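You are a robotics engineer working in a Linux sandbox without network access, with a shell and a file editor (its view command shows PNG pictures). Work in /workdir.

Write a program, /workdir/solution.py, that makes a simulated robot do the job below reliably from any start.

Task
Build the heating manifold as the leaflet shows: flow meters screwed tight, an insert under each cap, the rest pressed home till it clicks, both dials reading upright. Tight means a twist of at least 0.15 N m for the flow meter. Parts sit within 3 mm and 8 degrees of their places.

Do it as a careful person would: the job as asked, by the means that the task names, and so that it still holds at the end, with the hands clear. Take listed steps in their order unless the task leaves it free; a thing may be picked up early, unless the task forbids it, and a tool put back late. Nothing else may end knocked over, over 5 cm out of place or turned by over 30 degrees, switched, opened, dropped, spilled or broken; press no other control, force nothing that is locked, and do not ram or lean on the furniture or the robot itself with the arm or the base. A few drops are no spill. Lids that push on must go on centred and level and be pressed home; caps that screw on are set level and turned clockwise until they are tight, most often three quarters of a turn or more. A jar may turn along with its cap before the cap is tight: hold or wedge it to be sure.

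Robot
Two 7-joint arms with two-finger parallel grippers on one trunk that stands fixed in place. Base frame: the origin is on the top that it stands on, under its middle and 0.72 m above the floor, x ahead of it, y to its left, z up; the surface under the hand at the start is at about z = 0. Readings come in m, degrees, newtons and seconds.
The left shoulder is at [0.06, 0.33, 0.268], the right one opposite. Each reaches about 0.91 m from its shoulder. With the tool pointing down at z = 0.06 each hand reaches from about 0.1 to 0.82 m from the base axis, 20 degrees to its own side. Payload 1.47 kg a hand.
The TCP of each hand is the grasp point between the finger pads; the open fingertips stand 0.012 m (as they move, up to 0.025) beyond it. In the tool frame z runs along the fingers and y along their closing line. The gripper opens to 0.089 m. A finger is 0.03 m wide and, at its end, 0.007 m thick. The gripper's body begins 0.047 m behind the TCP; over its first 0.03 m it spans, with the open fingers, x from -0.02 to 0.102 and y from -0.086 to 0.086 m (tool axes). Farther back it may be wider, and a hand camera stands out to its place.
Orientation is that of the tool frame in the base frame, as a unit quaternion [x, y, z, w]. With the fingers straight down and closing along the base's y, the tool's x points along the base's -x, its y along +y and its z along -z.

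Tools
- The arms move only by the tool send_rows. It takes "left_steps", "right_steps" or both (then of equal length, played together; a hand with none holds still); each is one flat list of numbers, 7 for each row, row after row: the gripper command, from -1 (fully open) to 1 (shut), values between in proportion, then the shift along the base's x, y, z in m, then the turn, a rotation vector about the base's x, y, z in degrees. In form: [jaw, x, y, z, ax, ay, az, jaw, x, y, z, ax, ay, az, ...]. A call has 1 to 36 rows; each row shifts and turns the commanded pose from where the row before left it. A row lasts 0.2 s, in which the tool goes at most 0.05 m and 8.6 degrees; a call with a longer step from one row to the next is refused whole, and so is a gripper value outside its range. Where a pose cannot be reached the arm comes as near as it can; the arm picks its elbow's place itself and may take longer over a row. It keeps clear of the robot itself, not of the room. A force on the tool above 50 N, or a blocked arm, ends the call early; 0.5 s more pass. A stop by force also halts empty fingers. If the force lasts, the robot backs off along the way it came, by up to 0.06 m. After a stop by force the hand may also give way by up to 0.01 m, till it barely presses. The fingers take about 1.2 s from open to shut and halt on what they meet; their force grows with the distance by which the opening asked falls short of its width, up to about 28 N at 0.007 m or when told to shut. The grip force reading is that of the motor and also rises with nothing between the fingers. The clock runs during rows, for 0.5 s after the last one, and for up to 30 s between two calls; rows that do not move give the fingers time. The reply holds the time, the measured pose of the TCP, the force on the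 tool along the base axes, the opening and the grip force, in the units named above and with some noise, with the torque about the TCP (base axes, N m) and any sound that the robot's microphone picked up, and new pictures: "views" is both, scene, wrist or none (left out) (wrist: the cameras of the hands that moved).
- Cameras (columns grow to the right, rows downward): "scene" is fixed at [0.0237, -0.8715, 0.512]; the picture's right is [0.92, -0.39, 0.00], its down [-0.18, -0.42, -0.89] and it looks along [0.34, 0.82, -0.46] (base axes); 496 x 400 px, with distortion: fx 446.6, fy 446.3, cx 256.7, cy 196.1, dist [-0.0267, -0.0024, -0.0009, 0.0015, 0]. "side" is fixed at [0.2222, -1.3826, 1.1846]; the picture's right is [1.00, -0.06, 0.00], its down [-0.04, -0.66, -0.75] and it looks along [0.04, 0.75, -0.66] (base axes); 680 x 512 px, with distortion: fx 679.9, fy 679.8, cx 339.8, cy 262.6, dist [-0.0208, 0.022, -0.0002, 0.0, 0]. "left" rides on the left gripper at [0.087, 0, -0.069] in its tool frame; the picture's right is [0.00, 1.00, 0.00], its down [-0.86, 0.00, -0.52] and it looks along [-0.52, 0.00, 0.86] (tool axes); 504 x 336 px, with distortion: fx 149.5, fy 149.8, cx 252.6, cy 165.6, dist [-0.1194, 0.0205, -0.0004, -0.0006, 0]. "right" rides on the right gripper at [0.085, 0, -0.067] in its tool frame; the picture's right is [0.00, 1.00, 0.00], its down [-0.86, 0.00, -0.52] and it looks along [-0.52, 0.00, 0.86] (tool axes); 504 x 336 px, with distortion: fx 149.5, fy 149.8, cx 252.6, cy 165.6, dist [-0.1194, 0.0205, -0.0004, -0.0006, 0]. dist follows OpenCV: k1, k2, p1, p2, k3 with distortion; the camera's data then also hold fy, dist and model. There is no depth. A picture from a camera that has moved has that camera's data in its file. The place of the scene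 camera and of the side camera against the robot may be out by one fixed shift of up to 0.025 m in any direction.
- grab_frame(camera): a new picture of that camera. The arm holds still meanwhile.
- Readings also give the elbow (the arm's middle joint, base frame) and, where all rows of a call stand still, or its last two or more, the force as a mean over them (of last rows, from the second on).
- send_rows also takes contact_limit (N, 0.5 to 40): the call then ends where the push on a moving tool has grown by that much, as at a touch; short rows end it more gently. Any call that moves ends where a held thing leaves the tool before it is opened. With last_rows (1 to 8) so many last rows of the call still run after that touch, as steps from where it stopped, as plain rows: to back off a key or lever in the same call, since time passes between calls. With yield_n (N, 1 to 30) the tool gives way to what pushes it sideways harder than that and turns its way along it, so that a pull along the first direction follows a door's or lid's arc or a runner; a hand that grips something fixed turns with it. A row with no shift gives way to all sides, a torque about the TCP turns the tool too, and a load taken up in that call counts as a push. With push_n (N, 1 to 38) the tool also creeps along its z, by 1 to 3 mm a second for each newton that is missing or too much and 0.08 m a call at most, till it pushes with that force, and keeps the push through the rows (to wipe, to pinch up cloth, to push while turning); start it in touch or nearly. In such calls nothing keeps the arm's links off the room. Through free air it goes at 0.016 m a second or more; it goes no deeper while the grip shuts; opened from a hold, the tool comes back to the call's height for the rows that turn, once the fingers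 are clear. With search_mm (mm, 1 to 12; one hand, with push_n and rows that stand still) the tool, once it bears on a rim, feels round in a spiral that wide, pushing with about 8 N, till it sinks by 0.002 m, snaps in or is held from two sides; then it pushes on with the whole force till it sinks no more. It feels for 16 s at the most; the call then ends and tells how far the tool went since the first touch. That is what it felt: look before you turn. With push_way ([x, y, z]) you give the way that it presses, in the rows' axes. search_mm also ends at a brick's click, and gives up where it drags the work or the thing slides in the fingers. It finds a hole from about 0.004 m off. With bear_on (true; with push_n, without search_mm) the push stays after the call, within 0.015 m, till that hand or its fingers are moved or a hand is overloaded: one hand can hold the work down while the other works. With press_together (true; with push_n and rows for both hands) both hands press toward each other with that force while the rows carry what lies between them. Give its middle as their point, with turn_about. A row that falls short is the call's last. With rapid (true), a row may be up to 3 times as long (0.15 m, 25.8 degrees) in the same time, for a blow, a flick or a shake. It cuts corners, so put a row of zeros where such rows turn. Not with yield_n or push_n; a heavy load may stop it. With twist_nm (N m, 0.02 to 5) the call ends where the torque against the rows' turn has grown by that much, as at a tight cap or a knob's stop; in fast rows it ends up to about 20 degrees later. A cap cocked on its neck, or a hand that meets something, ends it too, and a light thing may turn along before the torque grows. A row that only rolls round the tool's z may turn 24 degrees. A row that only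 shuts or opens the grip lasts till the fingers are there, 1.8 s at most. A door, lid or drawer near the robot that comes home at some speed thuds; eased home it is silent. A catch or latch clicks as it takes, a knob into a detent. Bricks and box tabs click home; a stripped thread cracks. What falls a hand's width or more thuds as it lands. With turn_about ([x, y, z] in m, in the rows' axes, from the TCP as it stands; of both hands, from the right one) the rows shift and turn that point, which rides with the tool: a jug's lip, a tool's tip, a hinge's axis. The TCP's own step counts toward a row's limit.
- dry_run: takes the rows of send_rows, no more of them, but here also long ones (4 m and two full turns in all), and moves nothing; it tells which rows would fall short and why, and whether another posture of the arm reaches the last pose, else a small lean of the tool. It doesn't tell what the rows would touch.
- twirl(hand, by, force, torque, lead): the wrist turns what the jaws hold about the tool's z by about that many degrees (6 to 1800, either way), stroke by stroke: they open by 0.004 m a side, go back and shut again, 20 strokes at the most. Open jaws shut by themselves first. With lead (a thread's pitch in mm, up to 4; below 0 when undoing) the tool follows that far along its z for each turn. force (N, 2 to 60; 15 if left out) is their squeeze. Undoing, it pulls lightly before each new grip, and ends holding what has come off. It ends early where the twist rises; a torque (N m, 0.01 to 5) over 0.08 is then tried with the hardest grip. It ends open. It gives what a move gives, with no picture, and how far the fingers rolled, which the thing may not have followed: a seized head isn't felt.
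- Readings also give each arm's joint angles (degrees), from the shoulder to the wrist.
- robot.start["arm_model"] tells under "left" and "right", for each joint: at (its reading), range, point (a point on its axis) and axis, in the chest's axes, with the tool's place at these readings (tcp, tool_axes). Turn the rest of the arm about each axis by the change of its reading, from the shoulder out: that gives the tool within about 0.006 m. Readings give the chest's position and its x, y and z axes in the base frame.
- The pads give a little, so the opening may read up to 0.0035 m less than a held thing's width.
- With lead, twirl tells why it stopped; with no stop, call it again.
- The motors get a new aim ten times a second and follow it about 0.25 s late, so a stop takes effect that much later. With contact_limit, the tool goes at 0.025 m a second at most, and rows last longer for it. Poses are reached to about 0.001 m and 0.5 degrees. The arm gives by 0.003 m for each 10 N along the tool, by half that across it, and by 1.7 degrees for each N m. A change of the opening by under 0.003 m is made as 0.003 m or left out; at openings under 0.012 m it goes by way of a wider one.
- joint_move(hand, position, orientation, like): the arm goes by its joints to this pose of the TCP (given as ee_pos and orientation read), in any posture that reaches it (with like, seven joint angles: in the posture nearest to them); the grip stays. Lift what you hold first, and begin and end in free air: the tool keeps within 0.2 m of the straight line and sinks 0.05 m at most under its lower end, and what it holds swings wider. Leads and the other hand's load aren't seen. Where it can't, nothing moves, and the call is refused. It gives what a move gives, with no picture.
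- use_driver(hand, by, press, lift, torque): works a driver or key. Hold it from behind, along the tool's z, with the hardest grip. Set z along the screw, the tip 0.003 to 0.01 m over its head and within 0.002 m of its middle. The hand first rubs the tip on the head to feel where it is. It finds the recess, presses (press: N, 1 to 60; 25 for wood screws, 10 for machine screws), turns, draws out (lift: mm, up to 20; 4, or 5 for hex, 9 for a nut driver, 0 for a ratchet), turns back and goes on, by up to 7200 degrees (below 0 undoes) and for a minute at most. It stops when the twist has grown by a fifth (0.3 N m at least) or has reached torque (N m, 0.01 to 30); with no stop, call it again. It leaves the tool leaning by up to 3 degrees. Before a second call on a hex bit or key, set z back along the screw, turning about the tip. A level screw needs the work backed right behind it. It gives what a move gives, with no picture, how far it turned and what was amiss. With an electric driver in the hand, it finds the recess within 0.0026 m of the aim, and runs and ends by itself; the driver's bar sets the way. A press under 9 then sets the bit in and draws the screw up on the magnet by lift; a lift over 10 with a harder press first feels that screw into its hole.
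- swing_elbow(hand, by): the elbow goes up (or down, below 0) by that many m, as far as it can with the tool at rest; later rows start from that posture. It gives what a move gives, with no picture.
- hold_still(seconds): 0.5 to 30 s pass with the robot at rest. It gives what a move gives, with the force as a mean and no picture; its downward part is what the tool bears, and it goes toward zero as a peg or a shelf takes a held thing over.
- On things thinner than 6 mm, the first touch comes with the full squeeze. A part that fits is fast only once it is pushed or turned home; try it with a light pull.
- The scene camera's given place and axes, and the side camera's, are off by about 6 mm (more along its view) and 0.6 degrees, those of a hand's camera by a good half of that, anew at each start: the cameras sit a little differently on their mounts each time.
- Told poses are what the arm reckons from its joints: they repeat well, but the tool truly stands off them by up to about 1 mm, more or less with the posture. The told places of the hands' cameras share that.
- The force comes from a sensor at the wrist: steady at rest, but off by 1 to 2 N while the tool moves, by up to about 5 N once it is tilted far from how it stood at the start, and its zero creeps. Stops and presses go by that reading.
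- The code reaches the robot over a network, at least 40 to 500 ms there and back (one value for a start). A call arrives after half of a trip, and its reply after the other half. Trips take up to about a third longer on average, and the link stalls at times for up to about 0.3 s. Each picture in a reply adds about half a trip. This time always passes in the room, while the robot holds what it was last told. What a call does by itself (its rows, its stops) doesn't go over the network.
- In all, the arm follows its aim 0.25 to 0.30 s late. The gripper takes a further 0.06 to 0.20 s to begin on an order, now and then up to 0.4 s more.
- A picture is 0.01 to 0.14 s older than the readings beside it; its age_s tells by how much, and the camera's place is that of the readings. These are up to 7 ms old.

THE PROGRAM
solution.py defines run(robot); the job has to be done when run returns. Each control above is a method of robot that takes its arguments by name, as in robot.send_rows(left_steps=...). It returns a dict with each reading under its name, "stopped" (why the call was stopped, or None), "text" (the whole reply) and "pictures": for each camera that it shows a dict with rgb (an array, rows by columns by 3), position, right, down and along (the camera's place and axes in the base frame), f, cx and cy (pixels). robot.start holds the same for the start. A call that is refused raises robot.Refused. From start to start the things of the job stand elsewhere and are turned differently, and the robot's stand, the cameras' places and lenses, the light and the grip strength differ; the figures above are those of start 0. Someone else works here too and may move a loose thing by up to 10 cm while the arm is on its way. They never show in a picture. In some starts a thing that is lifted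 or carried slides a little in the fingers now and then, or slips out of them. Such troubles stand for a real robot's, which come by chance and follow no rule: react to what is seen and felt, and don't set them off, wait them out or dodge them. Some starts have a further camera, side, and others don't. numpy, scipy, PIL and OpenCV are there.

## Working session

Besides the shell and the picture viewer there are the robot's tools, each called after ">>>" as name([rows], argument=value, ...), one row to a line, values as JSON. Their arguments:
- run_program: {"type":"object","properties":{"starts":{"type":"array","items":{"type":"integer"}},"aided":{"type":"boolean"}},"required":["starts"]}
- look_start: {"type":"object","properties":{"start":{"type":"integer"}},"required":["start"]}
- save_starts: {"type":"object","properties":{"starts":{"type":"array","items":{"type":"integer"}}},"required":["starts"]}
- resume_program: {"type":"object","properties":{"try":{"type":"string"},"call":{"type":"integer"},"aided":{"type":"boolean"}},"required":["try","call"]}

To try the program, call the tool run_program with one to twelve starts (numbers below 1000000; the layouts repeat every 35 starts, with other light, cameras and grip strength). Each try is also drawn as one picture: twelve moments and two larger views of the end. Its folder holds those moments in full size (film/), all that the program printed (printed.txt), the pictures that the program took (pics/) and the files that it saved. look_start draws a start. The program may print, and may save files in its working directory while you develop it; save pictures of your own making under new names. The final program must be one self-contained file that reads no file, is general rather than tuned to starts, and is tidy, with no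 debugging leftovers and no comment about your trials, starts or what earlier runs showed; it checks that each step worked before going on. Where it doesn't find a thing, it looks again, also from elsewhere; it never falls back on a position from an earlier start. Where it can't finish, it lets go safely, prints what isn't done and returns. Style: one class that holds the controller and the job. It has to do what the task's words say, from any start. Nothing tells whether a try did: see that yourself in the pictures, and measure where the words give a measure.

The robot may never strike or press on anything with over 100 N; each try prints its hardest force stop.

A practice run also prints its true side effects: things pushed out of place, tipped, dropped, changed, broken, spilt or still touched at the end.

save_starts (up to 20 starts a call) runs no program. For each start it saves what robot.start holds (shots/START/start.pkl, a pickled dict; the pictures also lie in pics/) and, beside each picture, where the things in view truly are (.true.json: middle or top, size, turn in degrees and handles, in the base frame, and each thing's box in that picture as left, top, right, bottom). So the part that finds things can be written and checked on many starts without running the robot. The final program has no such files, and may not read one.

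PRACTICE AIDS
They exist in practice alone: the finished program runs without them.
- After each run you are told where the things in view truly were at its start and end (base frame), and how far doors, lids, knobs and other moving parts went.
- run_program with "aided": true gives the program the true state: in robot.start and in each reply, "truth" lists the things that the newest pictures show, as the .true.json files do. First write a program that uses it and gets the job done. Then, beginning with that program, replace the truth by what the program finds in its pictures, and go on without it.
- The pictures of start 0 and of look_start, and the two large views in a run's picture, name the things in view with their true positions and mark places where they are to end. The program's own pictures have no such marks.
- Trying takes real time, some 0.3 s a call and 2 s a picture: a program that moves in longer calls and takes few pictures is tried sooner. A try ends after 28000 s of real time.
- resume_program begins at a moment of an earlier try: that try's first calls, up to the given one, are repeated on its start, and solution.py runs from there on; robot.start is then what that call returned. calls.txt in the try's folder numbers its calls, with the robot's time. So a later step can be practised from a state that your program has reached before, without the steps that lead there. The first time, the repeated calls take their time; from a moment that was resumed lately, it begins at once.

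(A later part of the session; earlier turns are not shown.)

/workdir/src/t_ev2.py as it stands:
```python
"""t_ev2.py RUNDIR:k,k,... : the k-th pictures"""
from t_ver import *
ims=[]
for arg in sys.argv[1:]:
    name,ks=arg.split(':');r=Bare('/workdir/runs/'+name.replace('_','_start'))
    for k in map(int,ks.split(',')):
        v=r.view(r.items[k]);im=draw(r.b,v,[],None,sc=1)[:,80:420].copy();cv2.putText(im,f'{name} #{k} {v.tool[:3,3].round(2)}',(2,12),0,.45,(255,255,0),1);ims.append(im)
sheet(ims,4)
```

View /workdir/w/o.png

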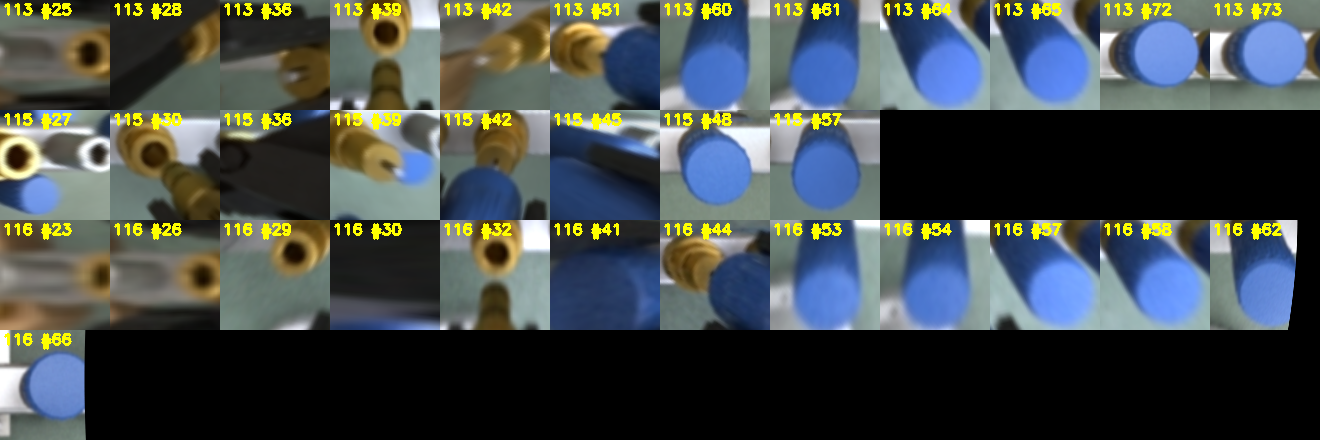

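```bash
cd /workdir; python - <<'EOF'
import glob,re
for d in sorted(glob.glob('runs/033_*')):
    s='';k=0
    for l in open(d+'/calls.txt'):
        if 'grab_frame' in l: s+=f'<{k}>';k+=1
        elif 'joint_move' in l: s+='j'
        elif 'twirl' in l: s+='T'
        elif 'dry_run' in l: pass
        else: s+='.'
    n=int(d[-3:])
    if n in (111,113,115,117,120,121,122,112): print(n,s,'\n')
    ex=[l.strip() for l in open(d+'/calls.txt') if len(l.split())>4]
    if ex: print(n,'extra',ex[:40])
EOF
```

```text
111 jj<0>j<1>j<2>j<3>jjj<4>j<5>j<6>j<7>jj<8>.jj<9>..<10>..j<11>.......T..j<12>..<13>..j<14>.......TT.j.j<15>.<16>..jj<17>.......TT..jj<18>..<19>..jj<20>.......TT..jj<21>..<22>..jj<23>........jj<24>..<25>..jj<26>.......jj<27>.<28>..jj<29>j<30>j<31>j.jj....jj....j<32>j<33>j<34>jj.j....jj....j<35>jjj<36>j<37>.j<38>..<39>..jj<40>.........j<41>.<42>..j<43>.......j.jj<44>..<45>..jj<46>.........j<47>.<48>..jj<49>........j<50>..<51>..jj<52>.......jj<53>.<54>..jj<55>.......jj<56>jj.j<57>..<58>..j<59>...........j<60>.<61>..j<62>...........j<63>.<64>..jj<65>..........<66>.jj<67>..<68>..jj<69>...........<70>.jj<71>..<72>..jj<73>............<74>.jj<75>..<76>..jj<77>...........<78>j 

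112 jj<0>j<1>j<2>j<3>jjj<4>j<5>j<6>j<7>.j<8>.<9>..jj<10>.......TT..j<11>.<12>..jj<13>......TT..jj<14>.<15>..jj<16>........TT..j<17>.<18>..jj<19>........TT..jj<20>.<21>..j<22>.......j<23>.j<24>.<25>..j<26>.......j<27>.<28>..j<29>.......j<30>..<31>..jj<32>.........jj<33>..<34>..jj<35>........j<36>..<37>..jj<38>........j<39>.<40>..jj<41>.........jj<42>.<43>..jj<44>......j.j<45>.<46>..j<47>...........j<48>.<49>..j<50>...........j<51>.<52>..jj<53>...........<54>.jj<55>..<56>..jj<57>.........<58>.jj<59>..<60>..jj<61>..........<62>.jj<63>..<64>..jj<65>.........<66>jj 

113 jj<0>j<1>j<2>j<3>jjj<4>j<5>j<6>j<7>.j<8>..<9>..jj<10>........TT..jj<11>..<12>..jj<13>......TT..jj<14>.<15>..jj<16>........TT..jjj<17>..<18>..jjjj<19>........TT..jj<20>.<21>..jj<22>.........jj<23>.<24>..j<25>........j<26>..<27>..jjj<28>j<29>j<30>.j...jjj.....j<31>j<32>j<33>.j<34>..<35>..jj<36>........jj<37>..<38>..jj<39>........jj<40>.<41>..jj<42>.........jj<43>.<44>..jj<45>........j<46>.<47>..jj<48>.......j.j<49>.<50>..jj<51>.........jj<52>.<53>..j<54>...........j<55>.<56>..j<57>.......j.jj<58>.<59>..jj<60>..........<61>.j<62>.<63>..jj<64>......<65>.jj<66>.<67>..jj<68>.........<69>.j<70>.<71>..jj<72>.........<73>j 

115 ..jj<0>j<1>j<2>j<3>jj<4>j<5>j<6>j<7>.j<8>.<9>..jj<10>......TT..jj<11>..<12>..jj<13>.........TT..j<14>.<15>..jj<16>.......TT..j<17>j.jj<18>jjj<19>j<20>jjj<21>jjj<22>jj<23>j<24>j<25>.<26>..jj<27>.......T..jj<28>..<29>..j<30>........j<31>..<32>..jj<33>........j<34>..<35>..j<36>........j<37>.<38>..jj<39>.......jj<40>.<41>..jj<42>.......jj<43>.<44>..jj<45>.......j.jj<46>..<47>..j<48>.......jj<49>.<50>..jj<51>........j<52>.<53>..j<54>.........j.j<55>.<56>..j<57>.........jjj<58>jjj.jj<59>..<60>..jj<61>......<62>jj<63>.<64>..jj<65>..........<66>.jj<67>.<68>..jj<69>...........<70>.jj<71>.<72>..jj<73>..........<74>jj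 

117 jj<0>j<1>j<2>j<3>jjj<4>j<5>j<6>j<7>.j<8>.<9>..jj<10>.........TT..jj<11>..<12>..jj<13>......TT..j<14>..<15>..jj<16>.......TT..jj<17>.<18>..jj<19>........TT..jj<20>.<21>..j<22>........j<23>.j<24>.<25>..j<26>........j<27>..<28>..j<29>j<30>j<31>.j<32>.<33>..jj<34>.........j<35>.<36>..jj<37>.......jj<38>.<39>..jj<40>........j<41>..<42>..jj<43>........j<44>..<45>..jj<46>.......jj<47>.<48>..jj<49>.......jj<50>.j<51>..<52>..j<53>...........j<54>..<55>..j<56>.........j<57>.<58>..jj<59>..........<60>.jj<61>.<62>..jj<63>...........<64>.jj<65>.<66>..jj<67>..........<68>.jj<69>.<70>..jj<71>.............<72>jj 

120 ..jj<0>j<1>j<2>j<3>jjj<4>j<5>j<6>j<7>.j<8>.<9>..jj<10>........TT..jj<11>.<12>..jj<13>.........TT..j<14>.<15>..jj<16>.......TT..jj<17>..<18>..jj<19>.......TT..jj<20>.<21>..jj<22>........j<23>.<24>..jj<25>.........j<26>.<27>..j<28>........j<29>..<30>..j<31>j<32>j<33>.j<34>.<35>..j<36>........jj<37>.<38>..j<39>.......j.j<40>..<41>..jj<42>........jj<43>.<44>..jj<45>........jjj<46>.<47>..jjj<48>.........jj<49>.<50>..j<51>.....j<52>.<53>..j<54>............j<55>.<56>..j<57>..........j.jj<58>..<59>..jj<60>.........<61>.jj<62>..<63>..jj<64>.........<65>.jj<66>.<67>..jj<68>..........<69>.jj<70>.<71>..jj<72>...........<73>j 

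121 jj<0>j<1>j<2>j<3>jjj<4>j<5>j<6>j<7>.j<8>.<9>..jj<10>.......TT..jj<11>..<12>..jj<13>.......TT..jj<14>..<15>..jj<16>j<17>j<18>.j<19>..<20>..jj<21>........TT..j<22>.<23>..jj<24>........TT..jj<25>.<26>..jj<27>........j<28>.<29>..jj<30>........j<31>..<32>..jj<33>........j<34>..<35>..jj<36>........jj<37>.<38>..jj<39>.......j.j<40>.<41>..jj<42>.......jj<43>..<44>..jjj<45>j<46>j<47>.j<48>..<49>..jj<50>.........jj<51>.<52>..jj<53>...........j<54>..<55>..j<56>...........j<57>..<58>..j<59>...........jj.jj<60>..<61>..jj<62>.........<63>.jj<64>..<65>..jj<66>.........<67>.jj<68>.<69>..jj<70>...........<71>.jj<72>..<73>..jjj<74>..........<75>j 

122 jj<0>j<1>j<2>j<3>jjj<4>j<5>j<6>j<7>j<8>.j<9>.<10>..jj<11>.........TT..jj<12>.<13>..jj<14>.......TT..jj<15>..<16>..jj<17>........TT..jj<18>..<19>..jj<20>........TT..jj<21>..<22>..jj<23>........jj<24>.<25>..jj<26>.........jj<27>.<28>..jj<29>........j<30>.<31>..j<32>........jj<33>.<34>..jj<35>........j<36>.<37>..jj<38>.........j<39>.<40>..jj<41>........j<42>.<43>..jj<44>........jj<45>..<46>..j<47>....jjj<48>.j<49>..<50>..j<51>..........j<52>..<53>..j<54>...........j<55>.<56>..jj<57>...........<58>.jj<59>.<60>..jj<61>...........<62>jj.jjj<63>.<64>..jj<65>..........<66>j.j<67>.<68>..jj<69>...........<70>jj 
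```

```bash
cd /workdir/src; timeout 550 python t_ev2.py 033_111:28,29,30,31,32,35,36,38 033_113:27,28,29,30,31,32,33,34
```

```text
(no output)
```

View /workdir/w/o.png

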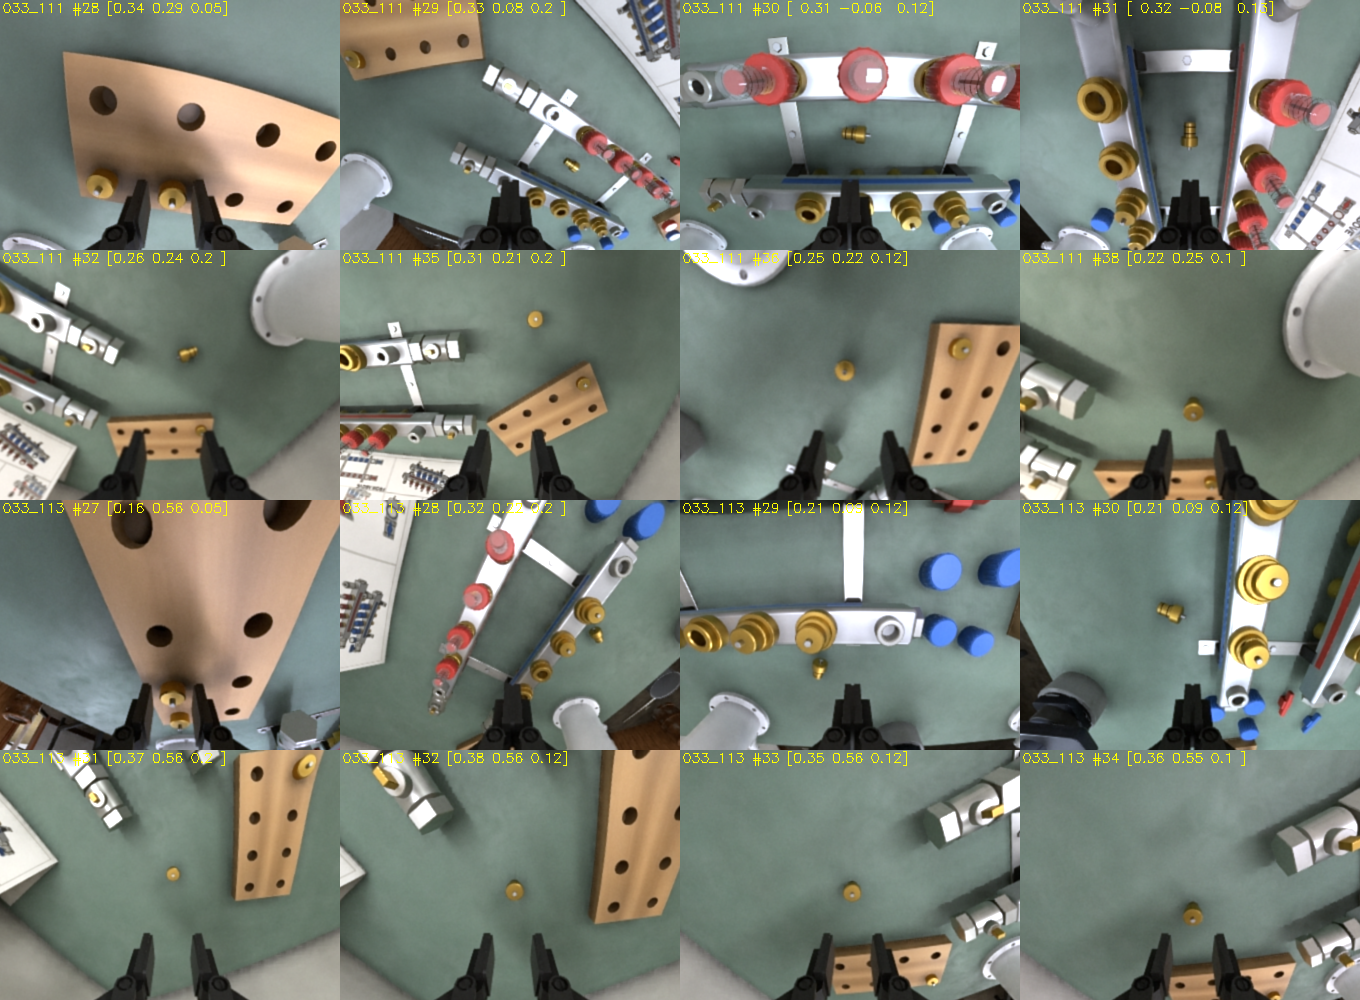

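```bash
cd /workdir/src; timeout 550 python t_ev2.py 033_117:28,29,30,32 033_120:30,31,32,34 033_121:15,16,17,19,44,45,46,48
```

```text
(no output)
```

View /workdir/w/o.png

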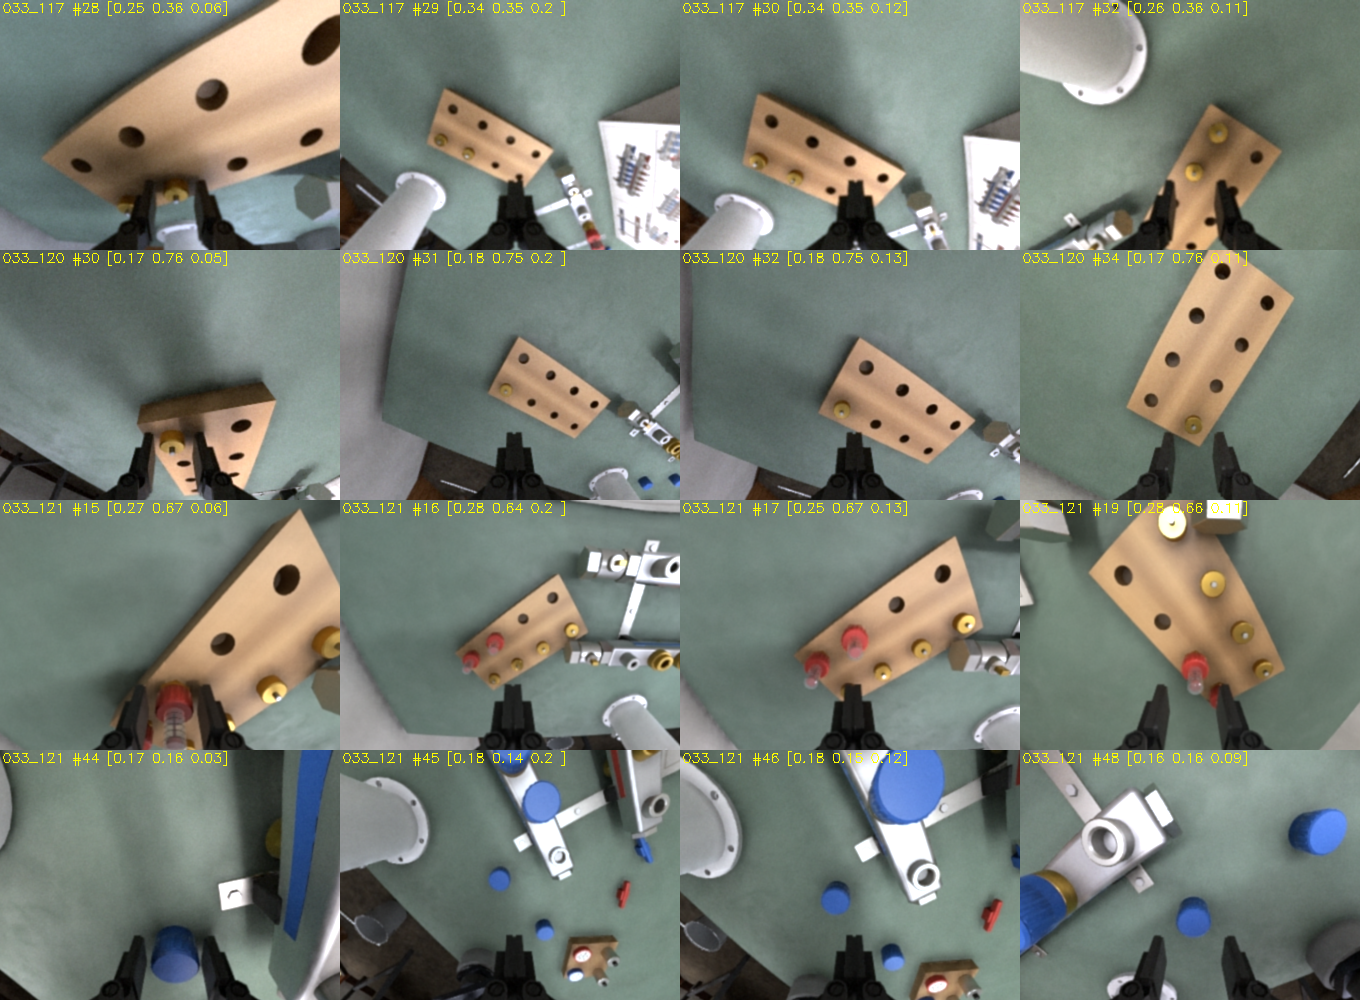

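```bash
cd /workdir/src; timeout 550 python t_ev2.py 033_115:17,18,20,22,24,25,58,62 033_122:46,47,48,49,62,65,66 033_112:23
```

```text
(no output)
```

View /workdir/w/o.png

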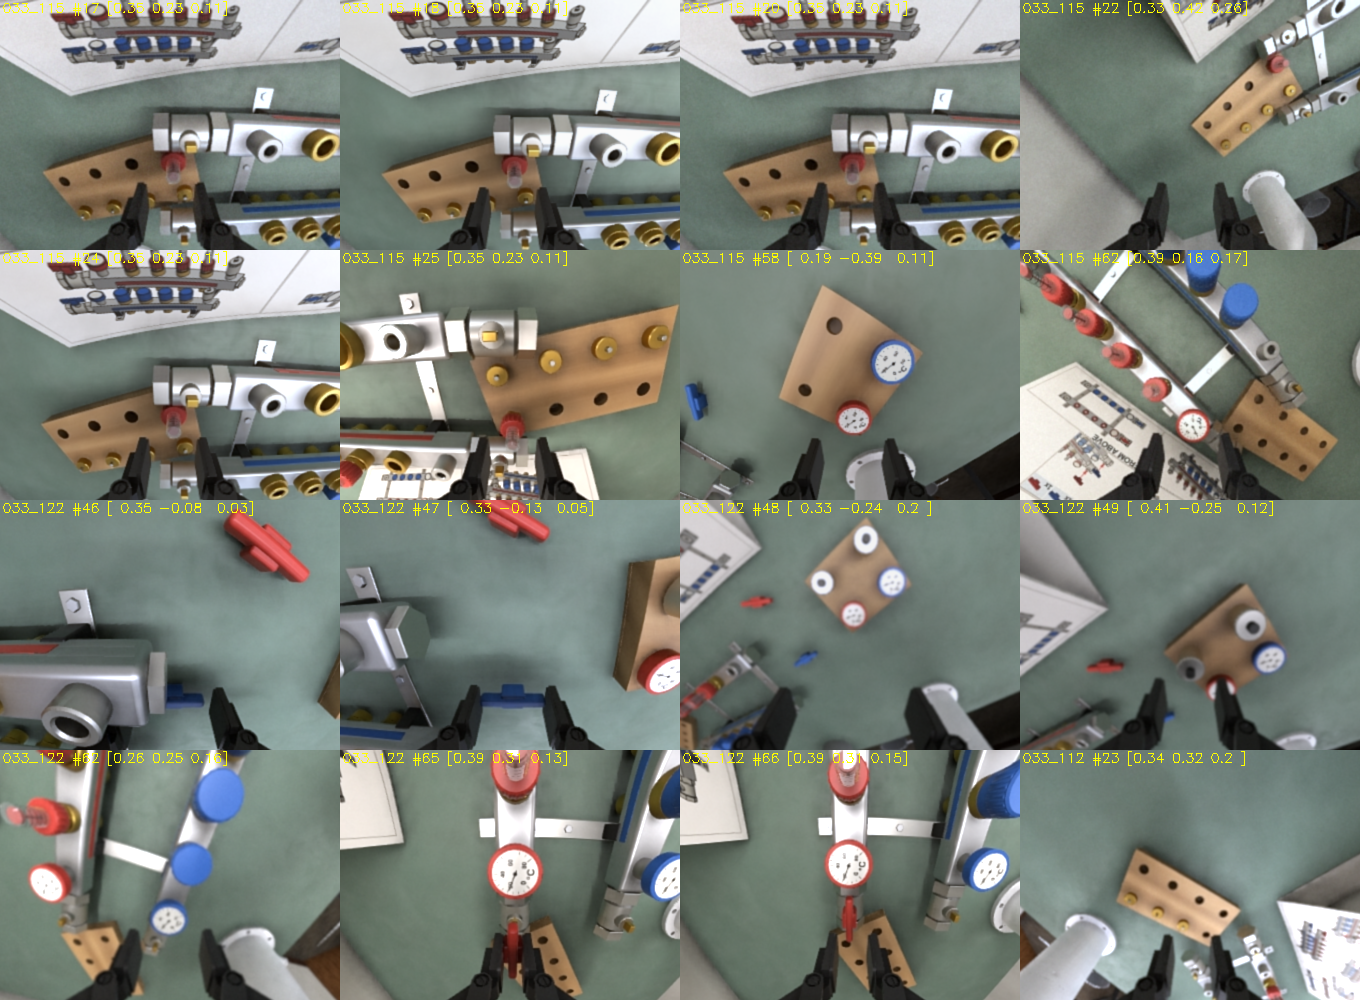

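```bash
cd /workdir; wc -l solution.py; cat src/f_job.py | grep -v '#D'
```

```text
1703 solution.py
    # ---------------------------------------------------------------- planning grasps

    @staticmethod
    def cheapest(options):
        return min(options, key=lambda option: option.cost, default=None)

    def grasp(self, grip, yaw, lean=0, offset=0.0):
        """The tool's pose on an upright part, with the part's axis this far along the fingers' width."""
        pose, tip = self.pose(yaw=yaw, pitch=180 + lean), self.fingertip(grip.width)
        pose[:3, 3] = -pose[:3, :3] @ (offset, 0, tip - 0.006)
        corners = self.apply(pose, [(-FINGER_HALF, 0, tip), (FINGER_HALF, 0, tip)])
        return self.shifted(pose, UP * (grip.tip - corners[:, 2].min()))

    def styles(self, grips):
        """The ways to lean and shift these grips so that the fingers still cover enough, the plainest first."""
        styles = []
        for grip in grips:
            for lean, offset in product(range(-grip.lean, grip.lean + 1, 15), grip.offsets):
                edge = self.apply(self.grasp(grip, 0, lean, offset), (offset, 0, self.fingertip(grip.width)))
                if grip.top - edge[2] > 0.0042:
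                    price = 1.5 * abs(lean) + 4000 * (abs(offset) - abs(grip.offsets[0])) + 20 * grips.index(grip)
                    styles.append(Record(grip=grip, lean=lean, offset=offset, price=price))
        return sorted(styles, key=lambda style: style.price)

    def station(self, hand, pose, width, room, load=np.zeros((0, 4)), least_lift=0.055):
        """How an arm gets straight down to a pose from free air above it, and at what cost; None where it can't."""
        tool = self.tool_balls(width)
        placed = self.moved_balls(pose, tool)
        shaft = [placed[FINGER_BALLS:] + (0, 0, lift, 0.008) for lift in np.arange(0.04, 0.21 - pose[2, 3], 0.04)]
        gaps = self.gaps(room, np.concatenate([placed] + shaft)).min(0)
        if gaps.min() < 0.0005:
            return None
        crowding = ((np.maximum(0.008 - gaps, 0) / 0.001) ** 2).sum()
        hover = self.free_above(pose, np.r_[tool, load], room, least_lift)
        joints, cost = self.postures(hand, pose)
        options = []
        for flipped in (False, True):
            family = np.flatnonzero((np.abs(joints[:, 4]) > 90) == flipped)
            if not len(family):
                continue
            best = family[cost[family].argmin()]
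            above = self.posture_near(hand, hover, joints[best])
            if above is None or np.abs(above - joints[best]).max() > 45:
                continue
            balls = self.arm_balls(hand, [joints[best], above])
            gap = min(self.gaps(room, balls[:, :12], False).min(), self.gaps(room, balls[:, 12:]).min())
            if gap > 0.008:
                effort = cost[best] + 30 * flipped + 0.3 * np.abs(above - joints[best]).max()
                options.append(Record(hand=hand, pose=pose, hover=hover, joints=above, width=width,
                                      cost=crowding + effort + 1000 * max(0.03 - gap, 0)))
        return self.cheapest(options)

    def free_above(self, pose, balls, room, least_lift):
        """The lowest pose straight above this one at which the gripper is well clear of everything."""
        for lift in np.arange(least_lift, 0.13, 0.01):
            if self.gaps(room, self.moved_balls(self.shifted(pose, lift * UP), balls), False)[:, :-3].min() > 0.012:
                break
        return self.shifted(pose, lift * UP)

    def place_options(self, hand, job, part, hold, grip):
        """The stations at which a hand that holds a part like this can seat it."""
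        room, turns = self.room(hand, part), job.turns or np.array(ALL_ROUND) - self.yaw(job.seat @ np.linalg.inv(hold))
        poses = [job.seat @ self.pose(yaw=turn, pitch=job.tilt) @ np.linalg.inv(hold) for turn in turns]
        stations = [self.station(hand, pose, grip.width + 0.009, room, self.part_balls(part, hold), job.travel + 0.02)
                    for pose in poses]
        return [self.burden(station, job.failures) for station in stations if station]

    def burden(self, station, failures):
        """Makes a station dearer for each like one that has failed."""
        for hand, pose in failures:
            if hand == station.hand:
                same_way = pose[:3, 2] @ station.pose[:3, 2] > 0.99 and pose[:3, 0] @ station.pose[:3, 0] > 0.5
                station.cost += 15 + 60 * same_way + 300 * self.alike(pose, station.pose, 0.02, 10)
        return station

    def pick_options(self, hand, part, style):
        """The stations at which a hand can take a part in this style."""
        room = self.room(hand, part)
        stand = part.pose if part.kind == 'handle' else self.pose(*part.pose[:3, 3])
        for yaw in style.grip.yaws:
            pose = stand @ self.grasp(style.grip, yaw, style.lean, style.offset)
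            for spare, price in ((0.012, 0), (0.007, 60)):
                station = self.station(hand, pose, style.grip.width + spare, room)
                if station:
                    there = self.alike(self.tool(hand), station.hover, 0.015, 8)
                    station.cost += style.price + price + 25 * (hand != self.active) + 15 * (not there) \
                        + 0.05 * np.linalg.norm(station.joints - self.joints(hand))
                    yield Record(**vars(self.burden(station, part.failures)), part=part, grip=style.grip, there=there)
                    break

    def plan_pick(self, job, parts):
        """The best grasp on one of these parts, among those that can also seat it."""
        best = None
        for style in self.styles([GRIPS[job.kind]] + BLADE_GRIPS * (job.kind == 'handle' and not job.fitting)):
            if best and style.price > best.cost - 25:
                break
            for hand in MIRROR:
                places = None
                for part in parts:
                    if self.reach(hand, part.pose[:2, 3]) > 0.72 + 0.004 * abs(style.lean):
                        continue
                    for plan in self.pick_options(hand, part, style):
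                        if best and plan.cost > best.cost:
                            continue
                        if places is None or job.kind in KEYED:
                            hold = np.linalg.inv(plan.pose) @ part.pose
                            places = self.place_options(hand, job, part, hold, style.grip)
                        plan.cost += min((place.cost + 0.05 * np.linalg.norm(place.joints - plan.joints)
                                          for place in places), default=np.inf)
                        if plan.cost < (best.cost if best else np.inf):
                            best = plan
        return best

    def rescue_grasps(self, part, job):
        """The ways to hold a fallen part that keep the gripper off the bench, both here and at a job's tilt."""
        height = self.lying_height(part.shape, part.tilt)
        now, then = self.lying(part.shape, 0, 0, height, 0, part.tilt), self.pose(z=job.seat[2, 3], pitch=job.tilt)
        points = self.apply(now, np.concatenate([piece.points for piece in part.shape]))
        tilting, grasps = abs(job.tilt - part.tilt) > 1, []
        offsets, depths = (*OFFSETS, -0.014, 0.014, -0.018, 0.018), (0.008, 0.004, 0.001)
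        for yaw in (0, 180) if tilting or self.stands_round(part) else ALL_ROUND:
            across = points @ self.turn(2, yaw)[:, 1]
            grip = Record(width=np.ptp(across))
            closed = grip.width if yaw % 180 == 0 else GRIPS[part.kind].width
            balls, skew = self.tool_balls(closed), abs((yaw + 90) % 180 - 90)
            for lean, offset, depth in product(range(-75, 76, 15), offsets, depths):
                hold = self.pose(offset, -across.min() - grip.width / 2, self.fingertip(closed) - depth) \
                    @ np.linalg.inv(self.pose(0, 0, height, yaw, 180 + lean)) @ now
                tools = [pose @ np.linalg.inv(hold) for pose in (now, then)]
                gaps = np.array([(self.apply(tool, balls[:, :3])[:, 2] - balls[:, 3]).min() for tool in tools])
                if gaps.min() > 0.0008:
                    price = 150 * sum(1 + tool[2, 2] for tool in tools) + 3000 * abs(offset) - 7000 * depth \
                        + 8000 * np.maximum(0.004 - gaps, 0).sum() + min(skew, 45)
                    grasps.append(Record(grip=grip, hold=hold, price=price))
        return sorted(grasps, key=lambda grasp: grasp.price)

    @staticmethod
    def stands_round(part):
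        """Whether a part looks the same from all sides."""
        return part.tilt % 180 == 0 and part.kind != 'handle'

    def plan_rescue(self, part, jobs):
        """The best grasp on a fallen part with which one of these like jobs can lay it down."""
        middle, plans = self.apply(part.pose, part.shape[0].points.mean(0)), []
        headings = range(0, 360, 30) if self.stands_round(part) else [self.yaw(part.pose)]
        rooms = {hand: self.room(hand, part) for hand in MIRROR}
        for grasp, hand in product(self.rescue_grasps(part, jobs[0]), MIRROR):
            if len(plans) >= 8:
                break
            poses = [self.lying(part.shape, *middle, yaw, part.tilt) @ np.linalg.inv(grasp.hold) for yaw in headings]
            picks = [self.station(hand, pose, grasp.grip.width + 0.01, rooms[hand]) for pose in poses]
            pick = self.cheapest(self.burden(pick, part.failures) for pick in picks if pick)
            for job in jobs if pick else []:
                places = self.place_options(hand, job, part, grasp.hold, grasp.grip)
                if places:
                    pick.cost += grasp.price + min(place.cost for place in places)
                    plans.append(Record(**vars(pick), **vars(grasp), part=part, job=job))
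                    break
        return self.cheapest(plans)

    def plan_next_rescue(self, part):
        """The plan that lays a fallen part on a free spot as upright as one grip allows."""
        # A part without a stem rights itself from a tilt near one in which it can lie.
        slants = (0,) if KINDS[part.kind].rest else (0, 25, 45)
        rests = [rest for rest in KINDS[part.kind].tilts if rest < part.tilt - 20]
        tilts = [rest + slant for rest in rests for slant in slants[:2 + rest // 90]] + [part.tilt]
        return next(filter(None, (self.plan_rescue(part, list(self.free_spots(part, tilt))) for tilt in tilts)), None)

    def way_out(self, hand, part):
        """The sideways shift after which a gripped part rises clear of the manifold."""
        columns = np.array(self.columns(self.steel_shape(), self.manifold))
        outline = self.apply(part.pose, np.concatenate([piece.points for piece in part.shape])) + 0.009 * UP
        room, tool = self.room(hand, part), self.moved_balls(self.tool(hand), self.tool_balls(self.opening(hand)))
        best, least = np.zeros(3), min(self.gaps(room, tool).min(), 0.002) - 0.0005
        for distance in np.arange(0.002, 0.03, 0.002):
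            gap = self.column_gaps(columns, outline + best).min()
            if gap > (0.002 if KINDS[part.kind].rest else 0.007):
                break
            for shift in distance * self.turn(2, ALL_ROUND)[:, :, 0]:
                wider = self.column_gaps(columns, outline + shift).min()
                if wider > gap and self.gaps(room, tool + (*shift[:2], 0.002, 0)).min() > least:
                    best, gap = shift, wider
        return best

    # ---------------------------------------------------------------- the job

    def locate(self, overviews):
        """Takes close views of the manifold that these views show; tells whether the cameras calibrate on it."""
        for view in overviews:
            self.note_bench(view)
        self.manifold, views = self.spot_manifold(overviews), []
        if self.manifold is None:
            return False
        for hand in MIRROR:
            own = []
            for y, height in ((-0.22, 0.2), (-0.05, 0.135), (0.05, 0.15), (0.22, 0.2)):
                own += filter(None, [self.look_at(hand, self.apply(self.manifold, (0, y, 0)), height, own[-2:])])
            views += own
        for view in views:
            self.note_bench(view)
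        if not views or self.calibrate(views) < 0.6:
            self.manifold, self.mount = None, {hand: np.zeros(6) for hand in MIRROR}
            return False
        for view in views:
            self.notice(view)
        return True

    def survey(self):
        """Finds the manifold, from other places too if the first pictures don't show it."""
        for hand in MIRROR:
            self.set_jaws(hand, FULL_OPENING)
        overviews = [self.first_views[hand] for hand in MIRROR]
        for y in (0.15, -0.15, 0.35, -0.35):
            if self.locate(overviews):
                return
            view = self.look_at('left' if y > 0 else 'right', (0.3, y, 0), 0.33)
            overviews = overviews[-1:] + ([view] if view else [])
        raise RuntimeError('the manifold was not found')

    def search(self, job, height=0.2):
        """Looks over the bench until all the parts that this job and its like still need are found."""
        needed = sum(not other.done for other in self.jobs if (other.kind, other.colour) == (job.kind, job.colour))
        side = 1 if job.kind in ('flow meter', 'valve insert') else -1
        for x, y in SEARCH_SPOTS:
            if len(self.loose(job)) >= needed:
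                return
            view = self.view_of(self.apply(self.manifold, (x, side * y, 0)), height)
            if view:
                self.notice(view)

    def view_of(self, spot, height, unlike=()):
        """A view of a spot by the hand that gets there best."""
        def awkward(hand):
            reach = self.reach(hand, spot)
            return max(reach - 0.6, 0.2 - reach, 0) + 0.02 * (hand != self.active)

        views = (self.look_at(hand, spot, height, unlike) for hand in sorted(MIRROR, key=awkward))
        return next(filter(None, views), None)

    def holds(self, hand, grip):
        return -0.005 < self.opening(hand) - grip.width < 0.003

    def approach(self, job):
        """Brings a hand above a part for the job and measures the part from there; gives the grasp's plan."""
        plan = self.plan_pick(job, self.loose(job))
        for _ in range(5):
            if plan is None:
                return None
            hand, part = plan.hand, plan.part
            self.take_over(hand)
            self.set_jaws(hand, plan.width)
            if self.travel(hand, plan.joints, plan.hover):
                view = self.take_view(hand)
                self.notice(view)
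                if part.view is view:
                    width, plan = plan.width, self.plan_pick(job, [part])
                    if plan and plan.there and plan.width == width:
                        return plan
                    continue
                if part.failures:
                    self.forget(part)
            part.failures.append((hand, plan.pose))
            plan = self.plan_pick(job, self.loose(job))
< truncated lines 265-297 >
... if part.astray else np.linalg.inv(self.tool(hand)) @ part.pose
                self.lift(hand, part)
                return True
            self.set_jaws(hand, plan.width)
        self.glide(hand, [above], 0.012)
        return False

    def lift(self, hand, part):
        """Raises a gripped part into free air."""
        part.hold[1, 3] *= part.astray
        aside = self.shifted(self.tool(hand), self.way_out(hand, part) + 0.002 * UP)
        self.held = part
        self.glide(hand, [aside, self.free_above(aside, self.carried_balls(hand), self.room(hand), 0.04)], 0.012)

    def check_hold(self, hand):
        """Measures how far the part has slid down or tipped between the fingers, and how a dial has turned."""
        part, view = self.held, self.take_view(hand)
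        start, across = view.tool @ part.hold, view.tool[:3, 1]
        pads = view.tool @ self.pose(z=self.fingertip(part.grip.width) - 0.006)

        def pose_of(numbers):
            tipped = pads @ self.pose(pitch=tilt + numbers[2]) @ np.linalg.inv(pads) @ start
            return self.shifted(tipped, numbers[0] * across + numbers[1] * UP)

        best, seen, pose = 0.55, start, start
        for tilt in (0, -20, 20, -40, 40, -60, 60) if part.kind == 'handle' else (0,):
            spread = (0.001, 0.004, 6.0 * (part.kind == 'handle'))
            numbers, share, _ = self.fit([view], part.shape, pose_of, spread, None, (6, 4, 3, 2, 1.5, 1.5))
            if share > best:
                best, seen = share, pose_of(numbers)
                pose = pose_of((0, min(numbers[1], 0), numbers[2] * (abs(tilt + numbers[2]) > 4)))
            if best > 0.8:
                break
        turn = self.dial_turn(view, seen) if part.kind == 'thermometer' else 0
        part.hold = np.linalg.inv(view.tool) @ pose @ self.pose(yaw=turn)

    def carry(self, hand, job):
        """Brings the held part above its place; gives the station there and the tool's pose with the part seated."""
        part = self.held
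        for _ in range(3):
            options = self.holds(hand, part.grip) and self.place_options(hand, job, part, part.hold, part.grip)
            if not options:
                break
            plan = min(options, key=lambda place: place.cost + 0.05 * np.linalg.norm(place.joints - self.joints(hand)))
            job.failures.append((hand, plan.pose))
            if not self.travel(hand, plan.joints, plan.hover) or not self.holds(hand, part.grip):
                continue
            if not part.astray:
                self.check_hold(hand)
            seat = job.seat
            if job.kind not in KEYED or not job.fitting:
                seat = self.pose(*seat[:3, 3], self.yaw(self.tool(hand) @ part.hold), job.tilt)
            home = seat @ np.linalg.inv(part.hold)
            if self.alike(home, plan.pose, 0.02, 8):
                return plan, home
        return None, None

    def feed(self, hand, job, home):
        """Lowers the held part into its place, feeling for the hole at a rim; gives how far short it stops."""
        def short():
            return self.tool(hand)[2, 3] - home[2, 3] - job.catch

        self.glide(hand, [self.shifted(home, UP * (job.catch - 0.001))], 0.002, contact_limit=4)
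        if not job.travel:
            return 0
        if short() > 0.0025:
            self.rows(hand, np.zeros((2, 6)), push_n=10, search_mm=3 + len(job.failures[:4]), push_way=[0, 0, -1])
        return short()

    def press(self, hand, job, idle):
        """Presses the held part ever harder till it clicks, else tries it with a light pull; tells whether it sits."""
        for force in (12, 18, 24, 30, 36, 36) if job.kind in CLICKING else (8,):
            if not self.clicked:
                self.bear(hand, force, idle)
        self.bear(hand, 0, idle)
        if self.clicked or job.kind not in CLICKING:
            return True
        self.bear(hand, -6, idle)
        fast = self.force(hand)[2] - idle[2] < -4
        self.bear(hand, 0, idle)
        return fast

    def seat(self, hand, job, home):
        """Feeds the held part in and presses it home, with a new grip if it sticks half way; tells whether it sits."""
        grip, idle, self.clicked = self.held.grip, self.force(hand), False
        for last in (False, True):
            short = self.feed(hand, job, home)
            if not self.holds(hand, grip):
                break
            if short <= min(0.5 * (job.travel - job.catch), 0.005) and (not job.fitting or self.press(hand, job, idle)):
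                return True
            if last or short + job.catch > job.travel - 0.006:
                break
            self.set_jaws(hand, grip.width + 0.009)
            self.glide(hand, [self.shifted(home, UP * (job.catch + np.clip(short, 0, 0.003)))], 0.005, True)
            self.set_jaws(hand, 0)
        return False

    def install(self, job):
        """Carries the held part to its place, seats it and lets go of it; tells whether all that worked."""
        hand, part = self.active, self.held
        plan, home = self.carry(hand, job)
        if plan is None:
            return False
        mouth = self.shifted(home, UP * (job.travel + 0.005))
        self.glide(hand, [self.shifted(mouth, 0.01 * UP), mouth], 0.005, True, contact_limit=6)
        if not (self.holds(hand, part.grip) and self.seat(hand, job, home)):
            self.glide(hand, [self.shifted(self.tool(hand), UP * (plan.hover[2, 3] - self.tool(hand)[2, 3]))], 0.012)
            return False
        self.set_jaws(hand, plan.width)
        self.held, part.fitted, part.pose = None, job.fitting, home @ part.hold
        job.done = not (job.fitting and job.kind == 'flow meter') or self.tighten(hand, part)
        self.glide(hand, [self.free_above(self.tool(hand), self.carried_balls(hand), self.room(hand), 0.055)])
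        if job.fitting and job.kind in KEYED:
            job.done = self.points_right(hand, job, part)
        return True

    def points_right(self, hand, job, part):
        """Looks whether a fitted dial or handle is at its place and points the way that the leaflet shows."""
        seen = self.measure(self.take_view(hand), part.kind, part.colour, job.seat, self.cover(part), True)
        return seen is not None and self.alike(seen.pose, job.seat, 0.008, MOST_TURN)

    def tighten(self, hand, part):
        """Screws in the flow meter between the open fingers, and tells whether it came tight."""
        stand = self.pose(*part.pose[:3, 3] + KINDS[part.kind].catch * UP)
        self.glide(hand, [stand @ self.grasp(part.grip, self.yaw(self.tool(hand)))], 0.005, True)
        turned, tight = 0, False
        for _ in range(4):
            reply = self.call('twirl', hand=hand, by=1800, torque=TIGHT, lead=THREAD_PITCH)
            self.jaw[hand] = 1 - 2 * self.opening(hand) / FULL_OPENING
            turned += reply.get('fingers rolled', 0)
            tight = 'twist' in str(reply['stopped']) and turned > 0.8 * THREAD_TURN
            if tight or turned > 1.8 * THREAD_TURN:
                break
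        return tight

    def laying_job(self, part, pose):
        """A job that only sets a part down in about this pose, on the bench or in the hole of its block."""
        rest = KINDS[part.kind].rest
        travel = BLOCK_TOP - rest if rest and not part.astray and abs(pose[2, 3] - rest) < 0.001 else 0
        turns = (0, -30, 30) if part.kind == 'handle' or pose[2, 2] < 0.98 else None
        return Record(kind=part.kind, colour=part.colour, seat=self.pose(*pose[:3, 3], self.yaw(pose)),
                      tilt=self.pitch(pose), turns=turns, travel=travel, catch=0 if travel else -0.005, failures=[],
                      fitting=False, done=False)

    def free_spots(self, part, tilt=0):
        """Jobs that lay a part on a free piece of the bench, the handiest first."""
        spots = self.plane(np.arange(-0.1, 0.09, 0.02), np.arange(-0.5, 0.5, 0.02), 0).reshape(-1, 3)
        spots = self.apply(self.manifold, spots)
        gaps = self.column_gaps(np.r_[self.room(self.active, part).columns, BASES], spots).min(1)
        gaps = np.min([gaps, self.leaflet_gaps(spots), self.left_edge - spots[:, 1] - 0.05], axis=0)
        merit = np.minimum(gaps, 0.1 if part.astray else 0.07) - 0.1 * np.linalg.norm(spots - part.pose[:3, 3], axis=1)
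        # A fallen part may drop the last bit, unless it is to stand on its stem.
        height = self.lying_height(part.shape, tilt) + 0.004 * (part.astray and (tilt > 0 or not KINDS[part.kind].rest))
        for _ in range(3):
            spot = spots[merit.argmax()]
            merit[np.linalg.norm(spots - spot, axis=1) < 0.1] = -1
            yield self.laying_job(part, self.lying(part.shape, *spot[:2], height, 0, tilt))

    def put_down(self):
        """Sets the held part back where it was taken, or else on a free spot, or at the worst right where it is."""
        part = self.held
        for job in [self.laying_job(part, part.pose), *self.free_spots(part, part.tilt)]:
            if not self.still_held() or self.install(job):
                break
        if self.still_held():
            self.let_go()
        self.doubt(part)

    def let_go(self):
        """Lowers the held part till it touches whatever lies below the hand, and leaves it there."""
        hand, start = self.active, self.tool(self.active)
        self.glide(hand, [self.shifted(start, -start[2, 3] * UP)], 0.005, contact_limit=4)
        self.set_jaws(hand, self.opening(hand) + 0.012)
        self.held, self.fallen = None, start[:3, 3] * (1, 1, 0)
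        self.glide(hand, [start], 0.012)

    def doubt(self, part):
        """Notes that a part has to be found anew, since it may lie in any way."""
        self.forget(part)
        if self.fallen is None:
            self.fallen = part.pose[:3, 3] * (1, 1, 0)

    def still_held(self):
        """Whether a part is in the hand; where one has slipped out, the spot below the hand is noted."""
        part, hand = self.held, self.active
        if part and not self.holds(hand, part.grip) and self.opening(hand) > 0.002:  # it is caught by another piece
            part.astray, part.grip = True, Record(width=self.opening(hand) + 0.001)
            part.hold = self.shifted(part.hold, -0.012 * self.tool(hand)[2, :3])
        elif part and not self.holds(hand, part.grip):
            self.forget(part)
            self.held, self.fallen = None, self.tool(hand)[:3, 3] * (1, 1, 0)
        return self.held is not None

    def rescue(self, part):
        """Lays a fallen part on a free spot, as upright as one grip allows; tells whether there was a grip to try."""
        plan = self.plan_next_rescue(part)
        if plan is None:
            return False
        self.take_over(plan.hand)
        self.set_jaws(plan.hand, plan.width)
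        if not self.travel(plan.hand, plan.joints, plan.hover):
            part.failures.append((plan.hand, plan.pose))
        elif self.take(plan) and self.still_held() and not self.install(plan.job):
            self.put_down()
        return True

    def recover(self, job):
        """Finds a job's part that has fallen, and stands it up where it can be taken."""
        failures = []
        for _ in range(8):
            spot, self.fallen = job.seat[:3, 3] * (1, 1, 0) if self.fallen is None else self.fallen, None
            part = self.find_stray(job.kind, job.colour, spot)
            if part is None:
                return
            self.parts.append(part)
            part.failures = failures
            if part.tilt == 0 and self.plan_pick(job, [part]):
                part.astray, part.failures = False, []
                return
            if not self.rescue(part):
                return
            self.doubt(part)

    def room_when_fitted(self, job):
        """The parts as they will stand when a job's turn has come."""
        earlier = self.jobs[:next(i for i, other in enumerate(self.jobs) if other is job)]
        fitted = [Record(shape=self.shape(other.kind, other.colour), pose=other.seat, fitted=True) for other in earlier]
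        return [part for part in self.loose() if part.kind == job.kind] + fitted

    def make_room(self, job):
        """Lays a job's part aside where the parts fitted before it would hem it in."""
        self.search(job)
        present, self.parts = self.parts, self.room_when_fitted(job)
        plan = self.plan_pick(job, self.loose(job))
        self.parts = present
        cost = plan.cost if plan else np.inf
        if not self.loose(job) or cost < HEMMED_IN:
            return
        for aside in self.free_spots(self.loose(job)[0]):
            plan = self.plan_pick(aside, self.loose(job))
            if plan and plan.cost < min(cost - 30, 2 * HEMMED_IN) and self.carry_out(aside, 3):
                for part in self.loose(job):
                    part.failures.clear()
                return

    def carry_out(self, job, tries=6):
        """Fetches a part and seats it, trying anew after a miss; tells whether it has been set in its place."""
        for attempt in range(tries):
            self.search(job, (0.2, 0.16, 0.26)[attempt % 3])
            if not self.loose(job) and attempt > 0:
                self.recover(job)
                if not self.loose(job):
                    break
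            if not self.fetch(job):
                continue
            for _ in range(2):
                if self.still_held() and not self.held.astray and self.install(job):
                    return True
            if self.still_held():
                self.put_down()
            if self.fallen is not None:
                self.recover(job)
        return False

    def build(self):
        """Does the jobs in the leaflet's order, and then tries once more those that are left."""
        self.survey()
        for job in self.jobs:
            job.seat = self.manifold @ job.seat
        # A handle may have to be laid aside at the start, once the ports are filled, and when its own turn has come.
        handles = [job for job in self.jobs if job.kind == 'handle']
        stages = [next(job for job in self.jobs if job.kind == kind) for kind in ('flow meter', 'air vent')]
        for job in 2 * self.jobs:
            if job.placed or job.after and not job.after.done:
                continue
            for handle in handles:
                if not handle.placed and any(job is due for due in (*stages, handle)):
                    self.make_room(handle)
            job.placed = self.carry_out(job)

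    def run(self):
        """Does the whole job, takes the hands clear and names what is left undone."""
        try:
            self.build()
        except (RuntimeError, ValueError, self.robot.Refused) as trouble:
            print('Stopped:', trouble)
            if self.held:
                self.put_down()
        if self.active:
            self.park(self.active)
        for job in self.jobs:
            if not job.done:
                print('Not done:', job.name)
```

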